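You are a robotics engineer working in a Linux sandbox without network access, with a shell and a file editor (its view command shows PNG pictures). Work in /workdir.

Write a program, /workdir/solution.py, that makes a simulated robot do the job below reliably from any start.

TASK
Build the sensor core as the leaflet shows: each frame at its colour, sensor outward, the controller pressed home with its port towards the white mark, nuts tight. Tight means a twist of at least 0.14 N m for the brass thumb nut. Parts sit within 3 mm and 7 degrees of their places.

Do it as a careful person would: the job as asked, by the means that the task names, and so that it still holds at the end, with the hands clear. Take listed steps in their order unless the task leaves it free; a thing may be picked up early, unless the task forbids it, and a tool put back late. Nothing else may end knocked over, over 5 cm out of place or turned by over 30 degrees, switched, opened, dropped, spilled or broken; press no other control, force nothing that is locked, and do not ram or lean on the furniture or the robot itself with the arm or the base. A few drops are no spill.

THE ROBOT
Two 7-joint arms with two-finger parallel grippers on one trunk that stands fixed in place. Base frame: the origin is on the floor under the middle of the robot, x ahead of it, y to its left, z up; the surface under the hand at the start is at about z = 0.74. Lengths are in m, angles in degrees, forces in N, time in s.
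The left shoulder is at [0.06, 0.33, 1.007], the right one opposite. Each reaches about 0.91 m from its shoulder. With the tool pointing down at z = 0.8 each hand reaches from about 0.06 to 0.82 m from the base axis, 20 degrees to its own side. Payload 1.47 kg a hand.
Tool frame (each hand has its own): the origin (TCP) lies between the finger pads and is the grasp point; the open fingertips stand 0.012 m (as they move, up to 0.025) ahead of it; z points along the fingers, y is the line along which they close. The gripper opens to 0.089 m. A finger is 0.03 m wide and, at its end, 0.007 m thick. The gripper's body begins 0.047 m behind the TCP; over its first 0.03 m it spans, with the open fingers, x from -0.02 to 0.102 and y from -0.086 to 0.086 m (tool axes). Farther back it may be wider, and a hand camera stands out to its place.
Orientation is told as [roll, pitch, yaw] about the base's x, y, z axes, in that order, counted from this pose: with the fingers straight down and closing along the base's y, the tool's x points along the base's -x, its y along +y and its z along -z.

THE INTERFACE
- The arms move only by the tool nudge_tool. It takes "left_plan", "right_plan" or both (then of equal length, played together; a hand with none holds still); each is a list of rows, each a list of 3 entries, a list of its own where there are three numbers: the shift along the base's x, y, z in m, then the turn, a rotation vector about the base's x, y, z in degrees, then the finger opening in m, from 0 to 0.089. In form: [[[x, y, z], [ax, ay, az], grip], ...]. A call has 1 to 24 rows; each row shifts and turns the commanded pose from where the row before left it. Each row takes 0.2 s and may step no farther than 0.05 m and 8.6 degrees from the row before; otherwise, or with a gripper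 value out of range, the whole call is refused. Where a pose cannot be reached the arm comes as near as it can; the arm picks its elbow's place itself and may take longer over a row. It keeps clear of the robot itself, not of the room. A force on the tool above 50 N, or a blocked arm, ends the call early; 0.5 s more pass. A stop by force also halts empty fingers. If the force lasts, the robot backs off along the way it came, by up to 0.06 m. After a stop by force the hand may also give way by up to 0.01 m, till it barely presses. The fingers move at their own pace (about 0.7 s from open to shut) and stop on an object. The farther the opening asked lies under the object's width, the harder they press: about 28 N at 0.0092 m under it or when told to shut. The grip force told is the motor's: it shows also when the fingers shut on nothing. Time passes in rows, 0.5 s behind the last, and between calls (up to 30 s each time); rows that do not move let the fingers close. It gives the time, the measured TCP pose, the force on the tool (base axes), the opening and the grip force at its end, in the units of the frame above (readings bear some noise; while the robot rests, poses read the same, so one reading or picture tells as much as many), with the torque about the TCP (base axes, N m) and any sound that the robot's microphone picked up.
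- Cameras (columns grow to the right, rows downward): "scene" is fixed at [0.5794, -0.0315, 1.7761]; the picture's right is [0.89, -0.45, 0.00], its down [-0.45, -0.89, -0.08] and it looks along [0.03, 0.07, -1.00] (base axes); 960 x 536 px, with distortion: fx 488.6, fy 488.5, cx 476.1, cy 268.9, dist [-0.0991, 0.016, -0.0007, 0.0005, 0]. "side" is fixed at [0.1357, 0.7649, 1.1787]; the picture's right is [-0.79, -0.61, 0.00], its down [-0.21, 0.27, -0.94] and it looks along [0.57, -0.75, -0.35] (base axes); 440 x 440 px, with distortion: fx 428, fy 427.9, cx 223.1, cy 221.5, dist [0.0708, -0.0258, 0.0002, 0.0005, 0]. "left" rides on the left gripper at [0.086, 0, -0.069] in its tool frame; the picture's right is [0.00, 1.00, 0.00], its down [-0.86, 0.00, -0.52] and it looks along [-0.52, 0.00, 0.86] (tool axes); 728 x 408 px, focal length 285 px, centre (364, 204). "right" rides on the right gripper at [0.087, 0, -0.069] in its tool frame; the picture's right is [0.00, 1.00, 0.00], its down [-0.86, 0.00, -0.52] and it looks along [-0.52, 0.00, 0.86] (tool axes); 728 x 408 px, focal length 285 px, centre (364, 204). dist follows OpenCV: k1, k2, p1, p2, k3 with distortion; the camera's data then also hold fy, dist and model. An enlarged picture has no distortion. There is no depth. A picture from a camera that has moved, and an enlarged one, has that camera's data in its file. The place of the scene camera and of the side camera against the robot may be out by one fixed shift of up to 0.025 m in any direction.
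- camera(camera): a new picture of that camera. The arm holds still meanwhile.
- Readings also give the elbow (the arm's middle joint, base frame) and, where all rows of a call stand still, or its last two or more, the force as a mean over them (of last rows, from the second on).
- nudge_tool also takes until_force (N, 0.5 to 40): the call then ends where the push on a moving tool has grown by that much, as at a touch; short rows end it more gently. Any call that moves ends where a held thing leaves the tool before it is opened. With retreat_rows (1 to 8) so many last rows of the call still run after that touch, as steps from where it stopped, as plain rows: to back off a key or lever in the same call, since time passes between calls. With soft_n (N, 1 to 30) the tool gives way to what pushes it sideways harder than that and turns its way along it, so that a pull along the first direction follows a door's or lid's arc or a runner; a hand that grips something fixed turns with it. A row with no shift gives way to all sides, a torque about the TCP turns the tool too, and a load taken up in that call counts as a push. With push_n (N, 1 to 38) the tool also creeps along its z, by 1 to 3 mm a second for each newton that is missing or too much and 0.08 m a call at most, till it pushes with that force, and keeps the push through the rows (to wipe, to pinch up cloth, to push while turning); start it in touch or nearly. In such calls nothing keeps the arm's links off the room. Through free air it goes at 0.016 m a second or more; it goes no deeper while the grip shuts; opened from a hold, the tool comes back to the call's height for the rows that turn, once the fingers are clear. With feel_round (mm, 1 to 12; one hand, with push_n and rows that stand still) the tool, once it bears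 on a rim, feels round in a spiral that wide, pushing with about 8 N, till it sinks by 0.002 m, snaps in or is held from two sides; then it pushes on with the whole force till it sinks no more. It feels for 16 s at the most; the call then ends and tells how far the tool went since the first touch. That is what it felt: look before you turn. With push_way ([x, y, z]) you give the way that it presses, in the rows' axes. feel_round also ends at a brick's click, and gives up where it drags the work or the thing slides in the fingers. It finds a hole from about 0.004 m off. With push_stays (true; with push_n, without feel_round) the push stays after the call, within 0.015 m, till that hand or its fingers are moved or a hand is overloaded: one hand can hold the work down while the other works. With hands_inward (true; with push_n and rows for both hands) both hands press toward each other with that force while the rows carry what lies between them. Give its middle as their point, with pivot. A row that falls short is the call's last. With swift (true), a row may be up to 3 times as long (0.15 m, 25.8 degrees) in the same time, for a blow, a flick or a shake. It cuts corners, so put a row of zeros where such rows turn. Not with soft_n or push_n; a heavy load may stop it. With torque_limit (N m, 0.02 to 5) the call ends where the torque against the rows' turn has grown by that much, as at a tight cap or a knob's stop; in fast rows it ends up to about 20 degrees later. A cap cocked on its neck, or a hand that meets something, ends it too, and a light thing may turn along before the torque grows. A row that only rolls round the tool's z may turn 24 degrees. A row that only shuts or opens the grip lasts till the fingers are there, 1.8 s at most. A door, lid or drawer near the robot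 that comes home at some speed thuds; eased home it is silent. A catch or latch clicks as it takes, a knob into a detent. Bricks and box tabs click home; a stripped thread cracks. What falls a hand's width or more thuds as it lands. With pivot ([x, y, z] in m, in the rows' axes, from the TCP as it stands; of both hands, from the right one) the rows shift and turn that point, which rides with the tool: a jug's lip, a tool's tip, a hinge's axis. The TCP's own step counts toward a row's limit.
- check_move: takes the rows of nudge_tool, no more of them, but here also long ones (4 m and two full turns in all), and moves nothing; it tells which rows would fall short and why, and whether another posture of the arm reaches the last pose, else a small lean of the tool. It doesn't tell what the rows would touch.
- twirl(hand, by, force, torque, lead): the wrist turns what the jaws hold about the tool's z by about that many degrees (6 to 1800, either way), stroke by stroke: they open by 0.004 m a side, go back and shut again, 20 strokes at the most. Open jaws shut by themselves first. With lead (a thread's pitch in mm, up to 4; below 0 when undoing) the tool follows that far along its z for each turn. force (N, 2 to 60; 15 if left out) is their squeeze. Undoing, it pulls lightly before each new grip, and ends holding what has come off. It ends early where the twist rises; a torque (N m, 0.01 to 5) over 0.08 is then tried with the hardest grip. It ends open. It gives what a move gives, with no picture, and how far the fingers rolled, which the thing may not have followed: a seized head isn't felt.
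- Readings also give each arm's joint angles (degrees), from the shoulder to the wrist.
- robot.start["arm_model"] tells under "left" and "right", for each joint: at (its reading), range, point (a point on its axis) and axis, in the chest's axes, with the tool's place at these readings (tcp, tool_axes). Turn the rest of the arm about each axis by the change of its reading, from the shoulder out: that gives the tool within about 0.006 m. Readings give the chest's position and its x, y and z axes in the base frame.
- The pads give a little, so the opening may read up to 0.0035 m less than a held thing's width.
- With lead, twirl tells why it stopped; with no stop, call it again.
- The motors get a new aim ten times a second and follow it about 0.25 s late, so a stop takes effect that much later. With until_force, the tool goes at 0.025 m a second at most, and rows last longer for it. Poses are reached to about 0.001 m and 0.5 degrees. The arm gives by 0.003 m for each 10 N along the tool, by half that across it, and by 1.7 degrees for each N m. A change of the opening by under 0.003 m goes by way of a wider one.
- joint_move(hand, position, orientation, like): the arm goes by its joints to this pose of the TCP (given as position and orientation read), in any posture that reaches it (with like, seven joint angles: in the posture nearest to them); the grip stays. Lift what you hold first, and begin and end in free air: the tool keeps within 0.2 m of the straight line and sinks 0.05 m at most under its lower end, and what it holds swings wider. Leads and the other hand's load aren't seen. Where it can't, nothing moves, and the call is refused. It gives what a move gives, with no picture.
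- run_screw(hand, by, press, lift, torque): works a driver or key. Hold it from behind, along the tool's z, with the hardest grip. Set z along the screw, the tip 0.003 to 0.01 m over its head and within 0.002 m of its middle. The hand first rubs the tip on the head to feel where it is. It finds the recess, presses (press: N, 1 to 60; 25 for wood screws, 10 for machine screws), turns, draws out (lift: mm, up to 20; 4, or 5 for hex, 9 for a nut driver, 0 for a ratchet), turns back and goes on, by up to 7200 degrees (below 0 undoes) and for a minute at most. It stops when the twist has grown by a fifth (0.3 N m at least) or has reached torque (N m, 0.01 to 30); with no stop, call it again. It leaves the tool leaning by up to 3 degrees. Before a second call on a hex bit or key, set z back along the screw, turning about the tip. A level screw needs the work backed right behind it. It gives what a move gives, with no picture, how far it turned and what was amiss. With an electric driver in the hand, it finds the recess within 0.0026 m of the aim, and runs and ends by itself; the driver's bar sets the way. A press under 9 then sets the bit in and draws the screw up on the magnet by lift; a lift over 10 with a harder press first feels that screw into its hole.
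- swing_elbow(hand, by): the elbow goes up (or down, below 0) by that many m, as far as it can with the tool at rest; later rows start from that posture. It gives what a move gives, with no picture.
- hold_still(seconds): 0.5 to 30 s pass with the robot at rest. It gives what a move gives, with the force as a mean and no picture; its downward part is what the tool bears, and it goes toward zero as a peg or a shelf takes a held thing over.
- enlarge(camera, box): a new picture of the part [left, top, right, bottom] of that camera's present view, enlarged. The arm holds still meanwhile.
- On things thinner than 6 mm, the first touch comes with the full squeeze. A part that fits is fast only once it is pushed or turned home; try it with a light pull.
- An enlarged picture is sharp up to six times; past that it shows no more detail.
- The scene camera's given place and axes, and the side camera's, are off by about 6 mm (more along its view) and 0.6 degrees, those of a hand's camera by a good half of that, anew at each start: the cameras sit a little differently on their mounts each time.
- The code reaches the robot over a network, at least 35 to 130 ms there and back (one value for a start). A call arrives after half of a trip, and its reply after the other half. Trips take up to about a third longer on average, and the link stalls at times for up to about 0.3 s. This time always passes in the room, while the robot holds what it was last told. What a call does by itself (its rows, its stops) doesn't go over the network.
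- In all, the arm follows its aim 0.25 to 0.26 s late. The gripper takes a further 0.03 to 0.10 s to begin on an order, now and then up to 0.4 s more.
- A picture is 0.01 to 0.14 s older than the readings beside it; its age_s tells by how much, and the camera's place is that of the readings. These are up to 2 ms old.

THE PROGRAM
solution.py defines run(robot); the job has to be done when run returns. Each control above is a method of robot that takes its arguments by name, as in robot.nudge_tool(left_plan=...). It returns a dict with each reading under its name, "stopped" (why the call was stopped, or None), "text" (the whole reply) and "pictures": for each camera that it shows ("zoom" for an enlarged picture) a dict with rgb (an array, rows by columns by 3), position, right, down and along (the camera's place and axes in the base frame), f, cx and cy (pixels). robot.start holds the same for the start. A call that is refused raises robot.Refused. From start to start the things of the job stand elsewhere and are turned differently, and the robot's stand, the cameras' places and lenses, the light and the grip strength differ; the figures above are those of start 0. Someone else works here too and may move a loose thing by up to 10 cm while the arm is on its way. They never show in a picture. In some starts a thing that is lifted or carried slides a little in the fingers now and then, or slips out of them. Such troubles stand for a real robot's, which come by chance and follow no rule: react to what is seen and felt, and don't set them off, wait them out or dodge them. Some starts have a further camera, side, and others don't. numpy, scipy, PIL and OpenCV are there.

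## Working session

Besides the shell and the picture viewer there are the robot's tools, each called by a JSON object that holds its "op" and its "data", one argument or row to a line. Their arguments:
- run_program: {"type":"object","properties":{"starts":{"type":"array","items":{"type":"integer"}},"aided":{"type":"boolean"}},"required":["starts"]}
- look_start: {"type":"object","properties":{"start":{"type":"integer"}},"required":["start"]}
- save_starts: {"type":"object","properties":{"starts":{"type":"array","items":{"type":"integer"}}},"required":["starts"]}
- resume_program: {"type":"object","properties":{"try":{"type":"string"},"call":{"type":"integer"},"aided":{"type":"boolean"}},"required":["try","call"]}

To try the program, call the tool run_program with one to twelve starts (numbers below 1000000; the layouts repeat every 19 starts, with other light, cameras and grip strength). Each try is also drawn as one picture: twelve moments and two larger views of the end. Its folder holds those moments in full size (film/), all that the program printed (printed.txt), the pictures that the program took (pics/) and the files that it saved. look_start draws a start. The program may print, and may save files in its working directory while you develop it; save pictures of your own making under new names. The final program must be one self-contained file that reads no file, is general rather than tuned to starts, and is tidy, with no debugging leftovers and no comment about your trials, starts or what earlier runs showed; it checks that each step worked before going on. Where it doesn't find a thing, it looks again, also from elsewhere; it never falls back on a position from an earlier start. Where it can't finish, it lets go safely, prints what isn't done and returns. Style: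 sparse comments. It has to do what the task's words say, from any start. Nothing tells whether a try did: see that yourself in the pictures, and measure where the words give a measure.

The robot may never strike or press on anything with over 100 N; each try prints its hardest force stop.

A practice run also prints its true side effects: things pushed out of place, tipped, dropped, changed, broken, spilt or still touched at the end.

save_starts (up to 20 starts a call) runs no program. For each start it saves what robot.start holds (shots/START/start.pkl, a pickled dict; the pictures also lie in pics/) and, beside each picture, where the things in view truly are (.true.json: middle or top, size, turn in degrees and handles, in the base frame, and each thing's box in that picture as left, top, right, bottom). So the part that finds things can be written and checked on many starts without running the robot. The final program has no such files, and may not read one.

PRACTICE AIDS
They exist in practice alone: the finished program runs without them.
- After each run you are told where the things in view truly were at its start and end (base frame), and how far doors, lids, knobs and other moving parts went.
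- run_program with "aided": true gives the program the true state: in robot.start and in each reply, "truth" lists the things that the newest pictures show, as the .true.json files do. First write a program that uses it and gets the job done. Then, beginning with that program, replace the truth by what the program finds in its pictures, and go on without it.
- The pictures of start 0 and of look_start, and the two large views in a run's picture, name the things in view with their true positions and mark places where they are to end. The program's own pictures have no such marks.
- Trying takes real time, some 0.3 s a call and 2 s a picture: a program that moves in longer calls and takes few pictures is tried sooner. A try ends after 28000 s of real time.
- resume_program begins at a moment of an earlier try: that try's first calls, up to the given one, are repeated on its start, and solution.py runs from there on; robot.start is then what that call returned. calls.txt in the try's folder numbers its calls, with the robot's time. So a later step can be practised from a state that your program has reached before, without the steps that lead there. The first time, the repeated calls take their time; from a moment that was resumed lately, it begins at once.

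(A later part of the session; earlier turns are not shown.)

```bash
cd /workdir && sed -n 125,221p src/b_models.py; cat src/d_arm.py
```

```text
    s.walls(np.vstack(quarters([[41.5, -26.5], [41.5, 26.5]])), -1, 1, "aa")
    corner = [[41.5, 26.5], [26.5, 41.5], [25.5, 33.2], [33.2, 25.5]]
    for block in [*quarters(rect(33.2, 41.5, -26.5, 26.5)), *quarters(corner), rect(-14.9, 14.9, -11.9, 11.9)]:
        s.solid(block, -1, 1)
    for z, face in ((1, EZ), (-1, -EZ)):
        for line in ([[33.2, -22], [33.2, 22]], [[19.65, 16], [27.65, 24]], [[16, 19.65], [24, 27.65]]):
            for copy in quarters(line):
                s.paint(copy, z, face, closed=False)
        for i in (-1, 1):
            s.edge([i * 14.9, -10, z], [i * 14.9, 10, z], face)
            s.edge([-9, i * 11.9, z], [9, i * 11.9, z], face)
        s.mark(colour, np.vstack(quarters([[37.3, -18], [37.3, 18]])), z * 1.4 - 0.4)
    s.mark(colour, rect(-7, 7, -4, 4), -1.8)
    s.mark("not " + colour, rect(-7, 7, -4, 4), 2.7)
    s.step = 1.5
    s.prism(rect(-12.7, 12.7, -8.7, 8.7, 2.5), 1, 2.7, "-a")
    return s


def top_shape():
    s = Shape(2.5)
    for line in ([[51.5, -34], [51.5, 34]], [[42.7, -32], [42.7, 32]], [[56.9, 39], [56.9, 54.9]],
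                 [[54.9, 56.9], [39, 56.9]], [[22.7, 19], [37.7, 34]], [[19, 22.7], [34, 37.7]]):
        for copy in quarters(line):
            s.paint(copy, 3, closed=False)
    for x, y in quarters([ROD, ROD]):
        s.paint(circle(x, y, 3.55), 3)
    for block in quarters(rect(42.7, 51.5, -37, 37)) + quarters(rect(37, 56.9, 37, 56.9)):
        s.solid(block, 0, 3)
    s.prism(circle(0, 0, 21.8), 3, 5.8)
    s.prism(circle(0, 0, 11), 5.8, 29.1, "-o")
    s.mark("dark", quarters([17, 0]) + quarters([12, 12]), 5.8)
    s.mark("dark", quarters([5, 5]), 29.1)
    s.mark("not dark", quarters([33, 0]) + quarters([24, 24]), 3)
    return s


def nut_shape():
    s = Shape(1.5)
    s.prism(circle(0, 0, 11), 3.3, 12.2)
    s.prism(circle(0, 0, 7), 0, 2.7, "a-")
    s.paint(circle(0, 0, 3.65), 12.8)
    s.paint(circle(0, 0, 3.65), 0, -EZ)
    s.mark("brass", quarters([8, 0]) + quarters([5, 5]), 12.8)
    s.mark("brass", quarters([9, 0]) + quarters([6.5, 6.5]), 2.4)
    s.mark("not brass", quarters([18, 0]) + quarters([13, 13]), 7)
    return s


def collar_shape():
    """The ring that shows only on a nut that lies upside down."""
    s = Shape(1)
    s.paint(circle(0, 0, 7), 0, -EZ)
    s.solids = nut_shape().solids
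    return s


def stand_shape():
    s = Shape(4)
    s.prism(rect(-52, 52, -96, 96), 0, 8, "oa")
    for y in (-72, -24, 24, 72):
        s.prism(circle(-24, y, 2.4), 8, 14, "--")
        s.mark("dark", [(24, y)], 30)
        s.mark("dark", [(24, y)], 80)
    s.mark("beige", [(x, y) for x in (-45, -2, 45) for y in (-89, -48, 0, 48, 89)], 8)
    s.mark("not beige", [*rect(-64, 64, -60, 60), *rect(-30, 30, -108, 108)], 4)
    return s


def rack_shape():
    s = Shape(4)
    s.prism(rect(-50, 50, -88, 88), 0, 22, "aa")
    s.mark("beige", [(x, y) for x in (-43, 43) for y in (-82, -44, 0, 44, 82)], 22)
    s.mark("not beige", [*rect(-66, 66, -60, 60), *rect(-30, 30, -105, 105)], 10)
    for y in SLOTS:
        s.paint(rect(-42.3, 42.3, y - 1.3, y + 1.3), 22)
        s.mark("vivid", [(-15, y - 1), (15, y - 1)], 83)
    return s


@lru_cache
def hand_shape(gap):
    """The gripper in its tool frame, open by a whole number of millimetres."""
    s, inner, tip = Shape(), gap / 2, fingertip(gap * MM) / MM
    for i in (-1, 1):
        for half, thick, back, front in ((15, 6.5, 10, 0), (15, 12.5, 41, 10), (9, 21, 65, 36)):
            s.solid(rect(-half, half, *sorted((i * inner, i * (inner + thick)))), tip - back, tip - front)
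    s.solid(rect(-8, 8, -54 - 0.4 * gap, 54 + 0.4 * gap), -77, -37)
    s.solid(rect(-21, 21, -46, 46), -77, -47)
    s.solid(rect(-40, 40, -50, 50, 20), -200, -77)
    s.solid(rect(20, 106, -16, 16), -115, -66)
    return s


def fingertip(gap):
    """How far the fingertips stand ahead of the TCP."""
    return np.interp(gap / MM, (30, 45, 60, 75, 89), (25, 23.5, 21, 17, 12)) * MM

# ---------------------------------------------------------------- the arms

LENS = np.array([0.0866, 0, -0.0693])
LENS_AXES = np.array([[0, -0.8563, -0.5165], [1, 0, 0], [0, -0.5165, 0.8563]])
OPEN = 0.089


def tool(p, yaw, lean=(0, 0, 0)):
    return pose(rot(lean) @ rz(yaw) @ DOWN, p)


def split(T):
    """A tool pose's lean from straight down, as a rotation vector, and its yaw."""
    lean = unit(np.cross(-EZ, T[:3, 2])) * between(-EZ, T[:3, 2])
    return lean, heading(rot(-lean) @ T[:3, 1]) - 90


def lean_of(T):
    return between(T[:3, 2], -EZ)


def footprint(T):
    """Where the tool and its camera stand over the table."""
    return apply(T, [-0.1 * EZ, LENS])[:, :2]


def way_out(T):
    """The steepest way up that runs between the fingers."""
    return unit(EZ - T[:3, 1] * T[2, 1])


def backed(T, distance):
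    return shifted(T, way_out(T) * distance)


def stance(point, azimuth, distance, slant=20.0, off_axis=20.0, aside=0.0):
    """The tool pose whose camera sees the point from that azimuth, at that slant from the vertical."""
    R = rz(azimuth + 180) @ rot(EY * (off_axis - slant)) @ DOWN
    return pose(R, point - R @ (LENS + distance * rot(-EY * off_axis) @ rot(EX * aside) @ EZ))


def zoom_box(pixels, size):
    """A box of the picture's proportions round the pixels."""
    low, high = np.clip(pixels.min(0), 0, size), np.clip(pixels.max(0), 0, size)
    half = size * np.clip(((high - low + 8) / size).max(), 1 / 6, 1) / 2
    middle = np.clip((low + high) / 2, half, size - half)
    return [int(round(v)) for v in (*(middle - half), *(middle + half))]


def camera_pose(picture):
    u, _, vt = np.linalg.svd(np.array([picture["right"], picture["down"], picture["along"]]).T)
    return pose(u @ vt, picture["position"])


HOMES = {1: tool((0.27, 0.46, 1.02), 70), -1: tool((0.31, -0.33, 1.02), -38)}


class Linkage:
    """An arm's joints, from their axes and the tool's pose at one set of angles."""

    def __init__(self, model, chest, T):
        self.zero, self.T = np.array(model["at"]), T
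        self.points, self.axes = apply(chest, model["point"]), model["axis"] @ chest[:3, :3].T

    def forward(self, angles):
        """The tool's pose, and a point and the direction of each joint's axis."""
        T, points, axes = np.eye(4), [], []
        for point, axis, angle in zip(self.points, self.axes, angles - self.zero):
            points.append(apply(T, point))
            axes.append(T[:3, :3] @ axis)
            T = T @ turned(np.eye(4), unit(axis) * angle, point)
        return T @ self.T, np.array(points), np.array(axes)

    def solve(self, goal, angles):
        """Angles near the given ones that reach the goal with the first joint kept; or None."""
        angles = np.array(angles, float)
        for _ in range(25):
            T, points, axes = self.forward(angles)
            error = np.r_[goal[:3, 3] - T[:3, 3], 0.2 * np.radians(rotvec(goal[:3, :3] @ T[:3, :3].T))]
            if norm(error) < 2e-4:
                return angles
            J = np.c_[np.cross(axes, T[:3, 3] - points), 0.2 * axes][1:]
            step = np.degrees(np.linalg.solve(J @ J.T + 2e-5 * np.eye(6), J @ error))
            angles[1:] += step * min(1, 20 / np.abs(step).max())
        return None


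class Arm:
    def __init__(self, robot, readings, name):
        self.robot, self.readings, self.name = robot, readings, name
        self.side = 1 if name == "left" else -1
        self.shoulder = np.array([0.06, 0.33 * self.side, 1.007])
        self.grip, self.aim, self.mount = min(self.gap, OPEN), self.T, np.eye(4)
        self.lens = robot.start["pictures"][name]
        self.load = self.held = self.pinch = None
        self.heard = ""
        chest = pose(np.array(readings["chest axes"]).T, readings["chest position"])
        self.linkage, self.wall = Linkage(readings["arm_model"][name], chest, self.T), -0.48
        self.home, self.avoid = HOMES[self.side], footprint(HOMES[-self.side])

    def read(self, what):
        return np.array(self.readings[f"{self.name}_{what}"], float)

    @property
    def T(self):
        R = Rotation.from_euler("xyz", self.read("orientation"), degrees=True).as_matrix()
        return pose(R @ DOWN, self.read("position"))

    @property
    def gap(self):
        return float(self.read("finger_gap"))

    @property
    def force(self):
        return self.read("ft_force")

    @property
    def parked(self):
        return norm(self.T[:3, 3] - self.home[:3, 3]) < 0.02

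    @property
    def holds(self):
        return self.gap > max(0.0006, self.pinch.width * MM - 0.005)

    def call(self, control, **arguments):
        reply = getattr(self.robot, control)(**arguments)
        self.readings.update(reply)
        self.heard += str(reply.get("heard", ""))
        return reply

    def wrist(self, T):
        """How far the wrist is wound, from 0 to 360; at both ends the camera faces the shoulder."""
        return (self.side * (split(T)[1] - heading(T[:3, 3] - self.shoulder)) + 10) % 360 - 10

    def stretch(self, T):
        d = T[:3, 3] - 0.247 * T[:3, 2] - self.shoulder
        axial = d @ T[:3, 2]
        return np.hypot(axial, norm(d - axial * T[:3, 2]) - 0.076)

    def posture(self, T):
        """Joint angles for a pose, with the elbow as upright as the wall lets it be."""
        azimuth = -self.side * heading(T[:3, 3] - 0.247 * T[:3, 2] - self.shoulder)
        angles = self.linkage.solve(T, [azimuth, 0, 0, 110, 0, 70, self.wrist(T) - 180])
        for _ in range(14):
            if angles is None or self.elbow_room(angles) > 0.025:
                break
            inward = self.linkage.solve(T, angles + np.eye(7)[0] * 4 * np.sign(angles[1]))
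            if inward is None or abs(inward[6]) > 172 or self.elbow_room(inward) < self.elbow_room(angles) + 0.0005:
                break
            angles = inward
        return None if angles is None or abs(angles[6]) > 174 else angles

    def elbow_room(self, angles):
        return self.linkage.forward(angles)[1][3, 1] - 0.135 - self.wall

    def swing(self, T, angles):
        """Goes to a pose by the joints."""
        orientation = Rotation.from_matrix(T[:3, :3] @ DOWN).as_euler("xyz", degrees=True)
        try:
            reply = self.call("joint_move", hand=self.name, position=T[:3, 3].tolist(),
                              orientation=orientation.tolist(), like=angles.tolist())
        except self.robot.Refused as why:
            note("refused", why)  #dbg
            return self.move(T)
        if np.abs(self.read("joint angles") - angles).max() > 8: note("posture", angles, self.read("joint angles"))  #dbg
        self.aim = self.T if reply["stopped"] else T
        return reply["stopped"]

    def line(self, start, goal, step):
        """Poses from start to goal, turning the way round that the wrist can go."""
        (lean0, yaw0), (lean1, yaw1) = split(start), split(goal)
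        swing = wrap(heading(goal[:3, 3] - self.shoulder) - heading(start[:3, 3] - self.shoulder))
        turn = self.side * (self.wrist(goal) - self.wrist(start)) + swing
        shift = goal[:3, 3] - start[:3, 3]
        count = int(max(norm(shift) / step, (norm(lean1 - lean0) + abs(turn)) / 7.5)) + 1
        return [tool(start[:3, 3] + shift * s, yaw0 + turn * s, lean0 + (lean1 - lean0) * s)
                for s in np.arange(1, count + 1) / count]

    def rows(self, start, poses):
        return [[(b[:3, 3] - a[:3, 3]).tolist(), rotvec(b[:3, :3] @ a[:3, :3].T).tolist(), self.grip]
                for a, b in zip([start, *poses], poses)]

    def play(self, rows, **options):
        for k in range(0, len(rows), 24):
            reply = self.call("nudge_tool", **{f"{self.name}_plan": rows[k:k + 24]}, **options)
            if reply["stopped"]:
                note("stop", self.name, reply["stopped"], self.force)  #dbg
                self.aim = self.T
                break
            for shift, turn, _ in rows[k:k + 24]:
                self.aim = pose(rot(turn) @ self.aim[:3, :3], self.aim[:3, 3] + shift)
        return reply["stopped"]

    def move(self, *goals, step=0.04, **options):
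        poses = [self.aim]
        for goal in goals:
            poses += self.line(poses[-1], goal, step)
        return self.play(self.rows(poses[0], poses[1:]), **options)

    def miss(self, goal, point):
        """The shift of a point in the tool frame, and the turn, that are left to reach the goal."""
        return apply(goal, point) - apply(self.T, point), rotvec(goal[:3, :3] @ self.T[:3, :3].T)

    def steer(self, shift, turn, point, count=1, **options):
        """Shifts that point and turns about it; turns finer than the arm can make are left out."""
        turn = np.clip(np.where(np.abs(turn) > 0.3, 0.8 * turn, 0), -5, 5)
        lever = self.T[:3, :3] @ point
        shift = shift + lever - rot(turn) @ lever
        count = max(count, int(norm(shift) / 0.02) + 1)
        return self.play([[(shift / count).tolist(), (turn / count).tolist(), self.grip]] * count, **options)

    def settle(self, goal, point=np.zeros(3), within=0.7 * MM):
        for _ in range(6):
            shift, turn = self.miss(goal, point)
            if np.abs(shift).max() < within and np.abs(turn).max() < 0.45:
                return
            self.steer(0.8 * shift, turn, point)

    def fingers(self, opening):
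        self.grip = float(np.clip(opening, 0, OPEN))
        self.play(self.rows(self.aim, [self.aim]))

    @property
    def hand(self):
        return hand_shape(round(self.gap / MM)), self.T

    def reaches(self, T):
        return (self.stretch(T) < 0.638 and abs(self.wrist(T) - 180) < (165 if self.side > 0 else 152)
                and norm((T[:3, 3] - 0.247 * T[:3, 2] - self.shoulder)[:2]) > 0.2
                and apply(T, hand_shape(89).corners)[:, 1].min() - 0.02 > self.wall
                and (np.linalg.norm(footprint(T)[:, None] - self.avoid, axis=-1) > [[0.21, 0.18], [0.18, 0.15]]).all())

    def works(self, T, height):
        return self.reaches(T) and self.reaches(lifted(T, height))

    def suits(self, T):
        """A tool that leans far needs a closer check of the joints."""
        if lean_of(T) < 20:
            return True
        angles = self.posture(T)
        return angles is not None and abs(angles[6]) < 168 and self.elbow_room(angles) > 0.015

    def view(self, points=None, *hiders):
        """A picture from the hand's camera, enlarged round the points if there are any."""
        self.call("hold_still", seconds=0.5)
        if points is None:
            picture = self.robot.camera(camera=self.name)["pictures"][self.name]
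        else:
            whole = View(self.lens, self.T @ pose(LENS_AXES, LENS) @ self.mount)
            box = zoom_box(whole.project(points), whole.size)
            picture = self.robot.enlarge(camera=self.name, box=box)["pictures"]["zoom"]
        axes = camera_pose(picture)[:3, :3]
        camera = pose(axes, self.T[:3, 3] + axes @ LENS_AXES.T @ LENS)
        fingers = Shape()
        fingers.solids = self.hand[0].solids[:6]
        return View(picture, camera @ self.mount, [(fingers, self.T), *hiders])
```

```bash
cd /workdir && cat src/e_kinds.py
```

```text
# ---------------------------------------------------------------- the kinds of things

@dataclass(frozen=True)
class Pinch:
    """A place to grip, in mm: the fingers close along `across` with their tips `depth` past the centre.

    With no depth, the place is so thin that only the corners of slanting fingers get a hold on it.
    """
    centre: tuple
    across: tuple
    width: float
    depth: float
    cost: float = 0
    slope: float = 0.6

    @property
    def opening(self):
        return (self.width + (14 if self.depth else 9)) * MM

    def held(self, y, z, share=1.0, aside=0.0):
        """The thing's pose in the tool frame, from the tool's y and z in the thing's frame."""
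        x = np.cross(y, z)
        lead = z * self.depth * share + x * aside if self.depth else -0.8 * z - 15 * x * np.sign(x[2] * z[2])
        return inv(pose(np.c_[x, y, z], (self.centre + lead) * MM - z * fingertip(self.width * MM)))


@dataclass(eq=False)
class Kind:
    """A rest is a pose in which the thing can lie on the table.

    It is the same after `period` degrees about its z, and after the half turn `swap` if it has one.
    """
    name: str
    shape: Shape
    period: float
    rests: list
    pinches: tuple = ()
    swap: tuple = None

    def spun(self, T, turn):
        return turned(T, T[:3, :3] @ turn, apply(T, self.shape.middle * (0, 0, self.period != 360)))

    @property
    def stable(self):
        return [rest for rest in self.rests if np.abs(rest[2, :3]).max() > 0.98]

    def tipping(self, rest):
        """From how far off a rest the thing still drops back into it, with a good margin."""
        corners = apply(rest, self.shape.corners)
        return 0.55 * np.degrees(np.arctan2(np.ptp(corners[:, :2], axis=0).min(), np.ptp(corners[:, 2])))

    def tipped(self, T, rest):
        """By how many degrees a pose is off a rest."""
        if self.period == 1:
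            return abs(between(T[2, :3], EZ) - between(rest[2, :3], EZ))
        return between(T[2, :3], rest[2, :3])

    def headings(self, rest, step):
        period = self.period if abs(rest[2, 2]) > 0.99 else 360
        return np.linspace(0, period, int(period / step) + 1, endpoint=False)


@dataclass(eq=False)
class Thing:
    kind: Kind
    T: np.ndarray
    score: float = 0.0
    measured: bool = False
    seated: bool = False
    edges: float = 0.0
    fallen: bool = False

    @property
    def body(self):
        return self.kind.shape, self.T

    @property
    def middle(self):
        return apply(self.T, self.kind.shape.middle)

    @property
    def corners(self):
        return apply(self.T, self.kind.shape.corners)


def resting(shape, turn=(0, 0, 0), height=0.0):
    R = rot(turn)
    middle = R @ shape.middle
    return pose(R, (-middle[0], -middle[1], height * MM - (shape.corners @ R[2]).min()))


def kind(name, shape, period, rests, *pinches, swap=None):
    return Kind(name, shape, period, [resting(shape, *rest) for rest in rests], pinches, swap)


def all_round(height, width, depth, step, cost=0):
    return [Pinch((0, 0, height), tuple(towards(a)), width, depth, cost) for a in range(0, 180, step)]


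X, Y, Z = (1, 0, 0), (0, 1, 0), (0, 0, 1)
UPRIGHT, RAISED, TOPPLED, FLIPPED = ((0, 0, 0), 0), ((0, 0, 0), 8), ((90, 0, 0), 0), ((180, 0, 0), 0)
ON_SIDE, ON_END = [TOPPLED, ((-90, 0, 0), 0)], [((0, 90, 0), 0), ((0, -90, 0), 0)]
FALLEN = [((tilt, 0, 0), height) for tilt in range(0, 76, 15) for height in (0, 22)]
BASE = kind("base", base_shape(), 360, [UPRIGHT], Pinch((-38.5, 0, 33), X, 6.8, 9), Pinch((38.5, 0, 33), X, 6.8, 9))
BATTERY = kind("battery", battery_shape(), 360, [UPRIGHT, FLIPPED, *ON_SIDE, *ON_END],
               Pinch((0, 0, 10.5), Y, 27.4, 5), Pinch((0, 0, 10.5), X, 62.4, 5, 20))
MOTOR = kind("motor", motor_shape(), 180, [UPRIGHT, FLIPPED, ON_SIDE[0], ON_END[0]], *all_round(13, 34.8, 6, 90))
DECK = kind("deck", deck_shape(), 360, [((0, 0, 0), 10), UPRIGHT, FLIPPED],
            Pinch((0, 0, 7), Y, 29, 3.5), Pinch((0, 0, 0.8), Y, 44, 3, 8),
            Pinch((0, 12.75, 7), X, 40, 2.5, 15), Pinch((0, -12.75, 7), X, 40, 2.5, 15))
CONTROLLER = kind("controller", controller_shape(), 360, [UPRIGHT, FLIPPED, ((80, 0, 0), 0), ((-80, 0, 0), 0)],
                  Pinch((0, 0, 8.8), Y, 29.1, 4), Pinch((0.2, 0, 9.5), X, 52.2, 4.5, 20))
POSTS = kind("post", post_shape(), 90, [RAISED, UPRIGHT, TOPPLED], *all_round(70, 17.8, 10, 90),
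             *all_round(56, 17.8, 10, 90, 30), *all_round(42, 17.8, 10, 90, 60), swap=(180, 0, 0))
TOP_BAR = Pinch((0, 37.3, 0), Z, 2, 10, slope=0.72)
BARS = [Pinch(tuple(37.35 * way), tuple(way), 8.3, 0, slope=0.3) for way in (EX, -EX, -EY)]
FRAMES = {colour: kind(f"{colour} frame", frame_shape(colour), 360, [((90, 0, 0), 4.3), *FALLEN, FLIPPED],
                       TOP_BAR, *BARS, swap=(0, 0, 180)) for colour in SIDES}
TOP = kind("top frame", top_shape(), 90, [UPRIGHT], *all_round(19, 22, 9, 45))
NUT = kind("nut", nut_shape(), 1, [UPRIGHT, RAISED, FLIPPED, ((180, 0, 0), 8), ((48, 0, 0), 0), ((132, 0, 0), 0), TOPPLED],
           *all_round(8, 22, 4, 15))
COLLAR = collar_shape()
STAND = kind("stand", stand_shape(), 360, [UPRIGHT])
RACK = kind("rack", rack_shape(), 180, [UPRIGHT])

LEVEL, FREE, LOOSE = (5, 5, 0.01, 0.002, 0.002, 5), (4, 4, 4, 5, 5, 5), (8, 8, 8, 15, 15, 15)
WIDE = 5, 4, 2.5, 1.6, 1, 0.6


def judged(kind, T, views, hiders=(), play=LEVEL, reaches=(1.6, 1.0, 0.6)):
    """The thing as fitted from that pose, scored by its edges and its colours."""
    edges, T = fit(kind.shape, T, views, play, hiders=hiders, reaches=reaches)
    return Thing(kind, T, np.sqrt(edges * max(0.0, tint(kind.shape, T, views, hiders))), edges=edges)


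def merit(thing):
    return thing.score * thing.edges


def sure(thing):
    return thing.edges > 0.58 and thing.score > (0.3 if thing.edges > 0.68 else 0.45)


def levelled(thing):
    """The pose without the small tilt that a fit leaves on a thing that rests."""
    for rest in thing.kind.stable:
        up = thing.T[:3, :3] @ rest[2, :3]
        if between(up, EZ) < np.degrees(0.0009 / thing.kind.shape.radius):
            return turned(thing.T, np.degrees(np.cross(up, EZ)), thing.middle)
    return thing.T


def refined(kind, T, views, span, turns, hiders=(), play=LEVEL, step=0.0015):
    """The best fit near a pose, within a span and over the given turns about the vertical."""
    middle = apply(T, kind.shape.middle)
    poses = [turned(T, EZ * angle, middle) for angle in turns]
    found = sweep(kind.shape, poses, views, grid(span, step), step, hiders, keep=min(3, len(poses)))
    return max((judged(kind, T, views, hiders, play) for _, T in found), key=lambda thing: thing.score)


def search(kind, view, centre, span, rests=None, keep=3, hiders=()):
    """Things of a kind in a picture, the likeliest first."""
    fine, found = np.degrees(0.0025 / kind.shape.radius), []
    seeds = [(score, T, rest) for rest in (kind.rests[:1] if rests is None else rests)
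             for score, T in spots(kind.shape, rest, kind.headings(rest, max(6, 1.5 * fine)), view, centre, span, keep)]
    seeds.sort(key=lambda seed: -seed[0])
    for score, T, rest in seeds[:keep + 8]:
        if score > 0.4 * seeds[0][0]:
            turns = kind.headings(rest, fine)
            if kind.shape.radius > 0.085 or kind.swap and len(turns) > 100:
                turns = np.arange(-6, 7) * fine
            found.append(refined(kind, T, [view], 0.009, turns, hiders))
    return sorted(found, key=lambda thing: -thing.score)


def hunted(thing, views, hiders):
    """A poor fit made better, if that can be done by turns and shifts about all axes from coarse to fine."""
    shape, poses = thing.kind.shape, [thing.T]
    turns, shifts = (np.array(list(product(range(-n, n + 1), repeat=3))) for n in (1, 3))
    for step in np.array([3, 3, 3, 2, 2, 1.2]) * shape.radius / 50:
        poses = [turned(T, turn * np.degrees(2.5 * step / shape.radius), apply(T, shape.middle))
                 for T in poses for turn in turns]
        poses = [T for _, T in sweep(shape, poses, views, shifts * step, step, hiders, 3)]
    return max([thing, *(judged(thing.kind, T, views, hiders, LOOSE, WIDE[2:]) for T in poses)],
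               key=lambda option: option.edges * (option.score + 0.2))


def resolved(guess, views, hiders):
    """The thing as several pictures show it, from a guess out of the first; also how well that bears out."""
    kind, ray = guess.kind, unit(guess.middle - views[0].eye)
    level = refined(kind, guess.T, views, 0.006, [0], hiders)
    free = judged(kind, level.T, views, hiders, FREE)
    if free.edges < 0.5:
        poses = [shifted(guess.T, ray * depth) for depth in np.arange(-0.05, 0.03, 0.004)]
        for _, T in sweep(kind.shape, poses, views, grid(0.004, 0.002), 0.002, hiders, 2):
            free = max(free, judged(kind, T, views, hiders, LOOSE, WIDE), key=merit)
    return merit(level) + merit(free), free


def oriented(thing, views, hiders):
    """The thing the way round that the pictures show, where it looks much the same another way round."""
    kind = thing.kind
    if kind is NUT and abs(thing.T[2, 2]) > 0.5:
        over = turned(thing.T, thing.T[:3, 0] * 180, apply(thing.T, EZ * 7.75 * MM))
        flipped, upright = sorted((thing, judged(kind, over, views, hiders, FREE)), key=lambda nut: nut.T[2, 2])
        return flipped if agreement(COLLAR, flipped.T, views, hiders) > 0.3 else upright
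    if kind.period < 360:
        return thing
    if kind not in FRAMES.values():
        return max(thing, refined(kind, kind.spun(thing.T, EZ * 180), views, 0.003, [0], hiders, FREE), key=merit)
    turns = (0, 90) if abs(thing.T[2, 2]) > 0.3 else (0,)
    poses = [faced(kind, kind.spun(thing.T, EZ * turn), views, hiders, 0) for turn in turns]
    return max((judged(kind, T, views, hiders, FREE) for T in poses), key=lambda option: option.edges)


def faced(kind, T, views, hiders, doubt):
    """A frame's pose with the sensor on the side where the pictures show it, if they leave no doubt."""
    views = [view for view in views if abs(unit(view.eye - T[:3, 3]) @ T[:3, 2]) > 0.22]
    other = kind.spun(T, EY * 180)
    return other if tint(kind.shape, other, views, hiders) > tint(kind.shape, T, views, hiders) + doubt else T


@dataclass(frozen=True, eq=False)
class Step:
    """A part's seat in the core, how far above it the fit begins (mm), and the tool's greatest lean there."""
    kind: Kind
    seat: np.ndarray
    entry: float
    lean: float

    def seats(self):
        return [self.seat @ at(yaw=a) for a in range(0, 360, max(15, int(self.kind.period)))]


RODS = quarters([ROD, ROD])
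FOOT = np.array([(x, y, 0.006) for x, y in product(np.linspace(-0.07, 0.07, 15), repeat=2)])
STEPS = [
    Step(BATTERY, at(0, -19, FLOOR), 4.1, 20),
    Step(MOTOR, at(0, 19.5, FLOOR - 0.3), 4.4, 20),
    Step(DECK, at(0, 0, SUPPORT), 5.7, 16),
    Step(CONTROLLER, at(0, 0, SUPPORT + 3.9), 6.2, 8),
    *(Step(POSTS, at(x, y, FLOOR), ROD_TIP - FLOOR, 25) for x, y in RODS),
    *(Step(FRAMES[colour], at(yaw=SIDES[colour] + 90) @ at(0, -ROD, FLOOR + 42.2) @ pose(rot(EX * 90)), 71.8, 50)
      for colour in ("blue", "green", "red", "yellow")),
    Step(TOP, at(0, 0, FLOOR + POST), ROD_TIP - FLOOR - POST, 20),
    *(Step(NUT, at(x, y, FLOOR + POST + 3), ROD_TIP - FLOOR - POST - 3, 1) for x, y in RODS),
]
```

```bash
cd /workdir && cat src/f_bench.py
```

```text
# ---------------------------------------------------------------- finding things

AREA = (0.58, 0.02), (0.33, 0.55)
WANTED = {BASE: 1, RACK: 1, STAND: 1, TOP: 1, DECK: 1, BATTERY: 1, MOTOR: 1, CONTROLLER: 1, NUT: 4}


def ball(middle, radius):
    return middle + np.vstack([np.eye(3), -np.eye(3)]) * radius


def around(points, margin):
    return np.vstack([points + shift for shift in ball(0, margin)])


def traces(before, after, size):
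    """Up to three places where the table has gained a thing of about that size, the plainest first."""
    x, y = np.meshgrid(*(np.arange(middle - span, middle + span, MM) for middle, span in zip(*AREA)))
    points = np.dstack([x, y, np.full_like(x, TABLE + 0.01)])
    old, new = (sample(view.tones, view.project(points)) for view in (before, after))
    change, present = (np.linalg.norm(np.dstack(slopes(image, 1.3)), axis=-1) for image in (new - old, new))
    gain = cv2.GaussianBlur(ramp(np.minimum(change, present), 0.015, 0.05), (0, 0), 0.5 * size / MM)
    for _ in range(3):
        place = points[np.unravel_index(gain.argmax(), gain.shape)]
        note("trace", place * 1e3, float(gain.max()))  #dbg
        if gain.max() > 0.03:
            yield place
        gain[np.linalg.norm(points - place, axis=-1) < 1.5 * size + 0.01] = 0


class Bench:
    """What lies where, and how the arms get about among it."""

    def __init__(self, robot):
        readings = dict(robot.start)
        self.robot, self.arms = robot, [Arm(robot, readings, name) for name in ("left", "right")]
        self.things, self.phantoms, self.scene_shift = [], [], np.zeros(3)
        self.core = self.before = None

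    def other(self, arm):
        return self.arms[arm is self.arms[0]]

    def nearest(self, point):
        return min(self.arms, key=lambda arm: norm(arm.shoulder - point))

    def loose(self, kind):
        return [thing for thing in self.things if thing.kind is kind and not thing.seated]

    def near(self, point, reach, *but):
        return [thing.body for thing in self.things
                if thing not in but and norm(thing.middle - point) < reach + thing.kind.shape.radius]

    def clearance(self, points, *but):
        """How near the points come to any thing, up to 30 mm."""
        least = 0.03
        for thing in self.things:
            close = points[np.linalg.norm(points - thing.middle, axis=1) < thing.kind.shape.radius + least]
            if thing not in but and len(close):
                least = min(least, thing.kind.shape.gap(apply(inv(thing.T), close)))
        return least

    def ceiling(self, *but):
        """The height at which one passes over everything that is not in a hand."""
        but = (*but, *(arm.load for arm in self.arms))
        return max([TABLE + ROD_TIP * MM, *(t.corners[:, 2].max() for t in self.things if t not in but)]) + 0.022

    def above_all(self, arm, T):
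        """The pose raised till the hand and its load pass over everything."""
        points = apply(T, arm.hand[0].corners)
        if arm.load:
            points = np.vstack([points, apply(T @ arm.held, arm.load.kind.shape.corners)])
        return lifted(T, max(0, self.ceiling() - points[:, 2].min()))

    def rise(self, arm):
        top = self.above_all(arm, arm.aim)
        if top[2, 3] - arm.aim[2, 3] > 0.003:
            arm.move(top, step=0.02 if arm.load else 0.035)
            self.check_hold(arm)

    def cross(self, arm, goal, splits=3):
        """Goes by the joints, in halves where the hand would sag or the elbow would near the wall."""
        now, angles = arm.read("joint angles"), arm.posture(goal)
        if angles is None:
            return arm.move(goal)
        path = np.linspace(now, angles, 11)
        sags = [self.above_all(arm, T)[2, 3] - T[2, 3] for T in (arm.linkage.forward(a)[0] for a in path)]
        rooms = [arm.elbow_room(a) for a in path]
        if splits and (max(sags) > sags[0] + 0.007 or min(rooms) < min(rooms[0], rooms[-1], 0.003) - 0.001):
            line = [arm.aim, *arm.line(arm.aim, goal, 0.005)]
            half = self.above_all(arm, line[len(line) // 2])
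            return self.cross(arm, half, splits - 1) or self.cross(arm, goal, splits - 1)
        return arm.swing(goal, angles)

    def travel(self, arm, goal):
        """Up, across and carefully down."""
        self.rise(arm)
        over = self.above_all(arm, goal)
        stopped = self.cross(arm, over)
        if not stopped and over[2, 3] - goal[2, 3] > 0.003:
            stopped = arm.move(goal, step=0.01, until_force=8)
        shift, turn = arm.miss(goal, np.zeros(3))
        if stopped or norm(shift) > 0.012 or norm(turn) > 3:
            note("short", shift * 1e3, turn, arm.read("joint angles"), arm.wrist(goal), arm.stretch(goal), stopped)  #dbg
            arm.aim = arm.T
            self.check_hold(arm)
            raise Trouble(f"the {arm.name} hand did not get there")

    def check_hold(self, arm):
        """Keeps track of the held thing; one that has gone is looked for under the last stretch of its way."""
        thing = arm.load
        if thing and arm.holds:
            thing.T = arm.T @ arm.held
        elif thing:
            thing.T = shifted(thing.T, (arm.T @ arm.held - thing.T)[:3, 3] / 2)
            thing.measured, thing.fallen, thing.score, arm.load = False, True, 1.0, None
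            if not self.on_core(thing):
                thing.T = lifted(thing.T, TABLE - thing.corners[:, 2].min())
            raise Trouble(f"the {thing.kind.name} slipped out of the fingers")

    def on_core(self, thing):
        return self.core is not None and np.abs(apply(inv(self.core.T), thing.middle)[:2]).max() < 0.06

    def off_core(self, thing):
        """Whether a thing seen on the table has room there beside the base."""
        inner = thing.middle + 0.6 * (apply(thing.T, thing.kind.shape.skin) - thing.middle)
        return self.core is None or not self.on_core(thing) and BASE.shape.gap(apply(inv(self.core.T), inner)) > -0.002

    def park(self, arm):
        if not arm.parked:
            self.travel(arm, arm.home)

    def stances(self, arm, point, wrists, distance, slant, **style):
        """The poses, with these windings of the wrist, from which the arm can look at the point."""
        for more, wrist in product((0, 12, 24), wrists):
            T = stance(point, heading(arm.shoulder - point) + arm.side * wrist, distance, slant + more, **style)
            if arm.reaches(T) and arm.reaches(self.above_all(arm, T)):
                yield self.above_all(arm, T)

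    def look(self, arm, point, wrists, distance, slant, zoom=None, **style):
        T = next(self.stances(arm, point, wrists, distance, slant, **style), None)
        if T is None:
            T = next(self.stances(arm, point, range(35, 320, 15), distance + 0.08, slant + 6), None)
        if T is None:
            raise Trouble(f"the {arm.name} hand cannot look there")
        self.park(self.other(arm))
        self.travel(arm, T)
        return arm.view(zoom)

    def overview(self):
        for arm in self.arms:
            self.park(arm)
        picture = self.robot.start["pictures"]["scene"]
        whole = View(picture, shifted(camera_pose(picture), self.scene_shift))
        tiles = []
        for (x0, x1), (y0, y1) in product(((0.24, 0.62), (0.53, 0.91)), ((-0.56, -0.12), (-0.2, 0.24), (0.16, 0.6))):
            box = zoom_box(whole.project(np.c_[rect(x0, x1, y0, y1), [TABLE] * 4]), whole.size)
            tiles.append(self.robot.enlarge(camera="scene", box=box)["pictures"]["zoom"])
        keep("overview", tiles=tiles)  #dbg
        return stitched(tiles, whole.camera)

    def remember(self):
        """Keeps a view of the table by which to tell where a thing has fallen."""
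        self.before = self.overview()

    def lookouts(self):
        """Views of the whole table: from above, and then from either hand."""
        yield self.overview(), *AREA
        for wrists, x, y in product(((50, 70), (300, 280)), (0.44, 0.68), (-0.12, -0.34, 0.12, 0.36)):
            point = np.array([x, y, TABLE])
            yield self.look(self.nearest(point), point, wrists, 0.36, 22, ball(point, 0.17)), point[:2], 0.17

    def is_new(self, thing, *but):
        """Whether a sighting is within reach, and neither a thing that is known already nor a part of one."""
        if norm((thing.middle - self.nearest(thing.middle).shoulder)[:2]) > 0.82 and thing.kind.pinches:
            return False
        for other in self.things + self.phantoms:
            if other in but:
                continue
            if other.kind is thing.kind and norm(other.middle - thing.middle) < 0.016:
                return False
            shape = other.kind.shape
            inside = np.abs(apply(inv(other.T), thing.middle) - shape.middle) < shape.corners.max(0) - shape.middle
            if other in self.things and not other.measured and other.kind is not STAND and inside[:2].all():
                return False
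        return True

    def notice(self, kind, view, centre, span, rests=None):
        missing = WANTED.get(kind, 4 if kind is POSTS else 1) - sum(thing.kind is kind for thing in self.things)
        keep = 2 * missing + (8 if kind.shape.radius < 0.085 else 2)
        for thing in search(kind, view, centre, span, rests, keep) if missing else ():
            if missing and thing.score > 0.4 and self.is_new(thing) and self.off_core(thing):
                note("noticed", thing)  #dbg
                self.things.append(thing)
                missing -= 1

    def review(self, view, point, *but):
        """Corrects the places of the things near a point that were only seen from afar."""
        for thing in self.things:
            if not thing.measured and thing not in but and norm(thing.middle - point) < 0.13 + thing.kind.shape.radius:
                better = refined(thing.kind, thing.T, [view], 0.015, (-2, 0, 2), self.near(thing.middle, 0.06, thing))
                if better.score > 0.5:
                    thing.T, thing.measured = better.T, True

    def aspects(self, arm, thing):
        """Windings of the wrist for two looks at a thing, and their slant; a frame is never seen edge-on."""
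        if thing.kind not in FRAMES.values() or abs(thing.T[2, 2]) > 0.7:
            return (55, 40, 75), (140, 120, 300, 312), 24
        first = 30 + (arm.side * (heading(thing.T[:3, 2]) + 45 - heading(arm.shoulder - thing.middle)) - 30) % 90
        return (first, first + 12, first - 12), (first + 90, first + 75, (first + 270) % 360, first + 180), 44

    def guesses(self, thing, view):
        """Where a picture shows that the thing may be: where it was, under that, or somewhere near."""
        kind, point = thing.kind, thing.middle
        hiders = self.near(point, 0.2, thing)
        turns = [a + b for a in (0, 180)[:1 + (kind.period == 360)] for b in (-4, 0, 4)]
        falls = np.arange(0, thing.corners[:, 2].min() - TABLE, 0.02) if self.on_core(thing) else []
        known = [refined(kind, lifted(thing.T, -fall), [view], 0.02, turns, hiders) for fall in (0, *falls[1:])]
        found = search(kind, view, point, 0.02, kind.rests, 1, hiders) if kind is NUT else []
        if max(guess.score for guess in known + found) < (0.75 if thing.fallen else 0.55):
            found += search(kind, view, point, 0.13, kind.rests, 3, hiders)
        return known + [guess for guess in found if self.off_core(guess)]

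    def landings(self, thing, view):
        """How a picture shows that a fallen thing may lie at its place, on the table or on what stands there."""
        kind, point = thing.kind, thing.middle
        top = max([TABLE, *(apply(T, shape.corners)[:, 2].max() for shape, T in self.near(point, 0, thing))])
        rests = [lifted(rest, height) for rest in kind.rests for height in np.arange(0, top - TABLE + 0.01, 0.025)]
        return search(kind, view, point, 0.02 + kind.shape.radius / 2, rests, 2, self.near(point, 0.2, thing))

    def examine(self, thing, wide, guesses):
        """The best of some guesses at one spot, by a second look from another side."""
        middle = guesses[0].middle
        arm = self.nearest(middle)
        _, wrists, slant = self.aspects(arm, guesses[0])
        close = self.look(arm, middle, wrists, 0.26, slant, around(guesses[0].corners, 0.02))
        views, hiders = [wide, close], self.near(middle, 0.1, thing)
        _, best = max((resolved(guess, views, hiders) for guess in guesses[:8]), key=FIRST)
        best = oriented(hunted(best, views, hiders) if best.edges < 0.5 else best, views, hiders)
        note("located", best, round(best.edges, 2), "from", guesses[:3], "was", thing)  #dbg
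        snap("close", views, [best])  #dbg
        return best

    def sightings(self, thing, guessing, expected):
        """What close looks show of a thing; a poor match counts only just where the thing is expected."""
        arm, point, found = self.nearest(thing.middle), thing.middle, []
        wrists, _, slant = self.aspects(arm, thing)
        wide = self.look(arm, point, wrists, 0.3, slant, ball(point, thing.kind.shape.radius + 0.11))
        self.review(wide, point, thing)
        guesses = sorted((guess for guess in guessing(thing, wide) if guess.score > 0.25 and self.is_new(guess, thing)),
                         key=lambda guess: -guess.score)
        snap("wide", [wide], guesses[:1], [thing])  #dbg
        for _ in range(3):
            if guesses and not any(map(sure, found)):
                here = [guess for guess in guesses if norm(guess.middle - guesses[0].middle) < 0.03]
                guesses = [guess for guess in guesses if guess not in here]
                found.append(self.examine(thing, wide, here))
        return [seen for seen in found
                if sure(seen) or expected and merit(seen) > 0.2 and norm((seen.middle - point)[:2]) < 0.03]

    def locate(self, thing):
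        """Measures a thing from two sides, also if it has moved or fallen; tells whether it is there."""
        found, T = [], thing.T
        for place in traces(self.before, self.overview(), thing.kind.shape.radius) if thing.fallen else ():
            thing.T = pose(p=place)
            found += self.sightings(thing, self.landings, True)
            if any(map(sure, found)):
                break
        else:
            thing.T = T
            found += self.sightings(thing, self.guesses, thing.measured)
        if found:
            best = max(found, key=merit)
            thing.T, thing.score, thing.measured, thing.fallen = levelled(best), max(best.score, 0.6), True, False
        return bool(found)

    def find(self, kind):
        """A loose thing of that kind, measured from close by; one that is on the core comes first."""
        lookouts = self.lookouts()
        while True:
            for thing in sorted(self.loose(kind), key=lambda t: (not self.on_core(t), -t.score)):
                if self.locate(thing):
                    return thing
                self.things.remove(thing)
                self.phantoms.append(thing)
            lookout = next(lookouts, None)
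            if lookout is None:
                doubts, self.phantoms = self.phantoms, []
                raise (Trouble if doubts else Lost)(f"the {kind.name} is nowhere to be seen")
            self.notice(kind, *lookout, kind.rests)

    def move_core(self, T):
        back = inv(self.core.T)
        for thing in self.things:
            if thing.seated and thing is not self.core:
                thing.T = T @ back @ thing.T
        self.core.T = pose(rz(heading(T[:3, 0])), (*T[:2, 3], TABLE))

    def assembly(self):
        """The core as it stands, as one kind of thing; the frames have too much play to go by."""
        shape, back = Shape(), inv(self.core.T)
        shape.marks = BASE.shape.marks
        for thing in self.things:
            if thing.seated:
                edges = len(shape.rows)
                shape.include(thing.kind.shape, back @ thing.T)
                if thing.kind not in (BASE, POSTS, TOP):
                    del shape.rows[edges:]
        return Kind("base", shape, 360, [np.eye(4)])

    def find_core(self, arm):
        """Looks for the core where it stood, and all over the table if it is gone."""
        kind, middle = self.assembly(), self.core.middle - EZ * 0.025
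        wide = self.look(arm, middle, (55, 40), 0.36, 22, ball(middle, 0.2))
        guesses = [refined(kind, self.core.T, [wide], 0.035, (-3, 0, 3), step=0.002)]
        lookouts = chain([(wide, middle[:2], 0.14)], self.lookouts())
        while max(guess.score for guess in guesses) < 0.5:
            lookout = next(lookouts, None)
            if lookout is None:
                raise Lost("the base is nowhere to be seen")
            guesses += search(kind, *lookout)
        self.move_core(max(guesses, key=lambda guess: guess.score).T)
        self.core.measured = True
        note("core found", self.core, [g.score for g in guesses])  #dbg

    def calibrate(self, arm):
        """Finds how the hand's camera really sits, and where the base really is."""
        self.find_core(arm)
        middle, views = self.core.middle - EZ * 0.025, []
        for wrist, distance, slant, off_axis, aside in ((45, 0.27, 14, 24, 22), (95, 0.36, 38, 22, -18),
                                                        (160, 0.27, 12, 12, 0), (230, 0.3, 20, 26, 20),
                                                        (280, 0.28, 30, 12, -22), (310, 0.38, 36, 24, 0)):
            wrists = [wrist + (a if wrist > 180 else -a) for a in (0, 20, 40, 60, 80)] + [50, 305]
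            views.append(self.look(arm, middle, wrists, distance, slant, around(self.core.corners, 0.008),
                                   off_axis=off_axis, aside=aside))
        change, T = calibrate(BASE.shape, self.core.T, views)
        scores = [agreement(BASE.shape, T, [view]) for view in views]
        note("calibrated", arm.name, change, T, np.round(scores, 2))  #dbg
        snap("calib", views, [Thing(BASE, T)])  #dbg
        if min(scores) < 0.45:
            raise Trouble(f"the {arm.name} camera does not agree with itself")
        arm.mount = arm.mount @ change
        self.move_core(T)

    def survey(self):
        """Finds the base and all that is in plain sight."""
        for view, centre, span in self.lookouts():
            for kind in WANTED:
                self.notice(kind, view, centre, span)
            if all(self.loose(kind) for kind in (BASE, STAND, RACK)):
                break
        else:
            raise Lost("the base, the posts or the frames are nowhere to be seen")
        (self.core,), (stand,), (rack,) = (self.loose(kind) for kind in (BASE, STAND, RACK))
        self.core.seated = self.core.measured = True
        self.things += [Thing(POSTS, stand.T @ at(24, y, 8), 0.6) for y in (72, 24, -24, -72)]
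        slots = [rack.T @ at(0, y, 45.8) @ pose(rot(EX * 90)) for y in SLOTS]
        self.things += [Thing(kind, T, 0.6) for kind, T in zip(FRAMES.values(), slots)]
        snap("survey", [view], self.things)  #dbg

    def align_scene(self, seen):
        """Corrects what the fixed camera showed by the base's true place, and learns how far the table goes."""
        shift = (self.core.T - seen)[:3, 3] * (1, 1, 0)
        if norm(shift) < 0.035:
            self.scene_shift = shift
            for thing in self.things:
                if thing is not self.core:
                    thing.T = shifted(thing.T, shift)
        right = self.arms[1]
        right.wall = min(right.wall, *(thing.middle[1] - 0.15 for thing in self.things if thing.score >= 0.6))

    def sort_frames(self):
        """Tells which frame stands in which slot of the rack."""
        frames = [thing for thing in self.things if thing.kind in FRAMES.values()]
        (rack,) = self.loose(RACK)
        middle = np.mean([frame.middle for frame in frames], 0)
        views = [self.look(self.nearest(middle), middle, wrists, 0.34, 36, ball(middle, 0.12))
                 for wrists in ((45, 60), (110, 90, 300))]
        found = refined(RACK, rack.T, views, 0.02, (-2, 0, 2), [frame.body for frame in frames])
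        if found.score < 0.4:
            found = max([found, *search(RACK, views[0], middle[:2], 0.13)], key=lambda thing: thing.score)
        note("rack", found)  #dbg
        back = inv(rack.T)
        for thing in (rack, *frames):
            thing.T, thing.measured = found.T @ back @ thing.T, True
        options = []
        for frame in frames:
            hiders = self.near(middle, 0.1, frame)
            (_, T), = sweep(frame.kind.shape, [frame.T], views, grid(0.006, 0.001), 0.001, hiders, 1)
            frame.T = fit(frame.kind.shape, T, views, FREE, hiders=hiders)[1]
            ways = [(kind, faced(kind, frame.T, views, hiders, 0)) for kind in FRAMES.values()]
            options.append([Thing(kind, T, tint(kind.shape, T, views, hiders)) for kind, T in ways])
        orders = ([row[k] for row, k in zip(options, order)] for order in permutations(range(4)))
        for frame, seen in zip(frames, max(orders, key=lambda order: sum(seen.score for seen in order))):
            frame.kind, frame.T = seen.kind, seen.T
        note("frames", frames, [np.round([t.score for t in row], 2) for row in options])  #dbg
        snap("frames", views, [*frames, rack])  #dbg
```

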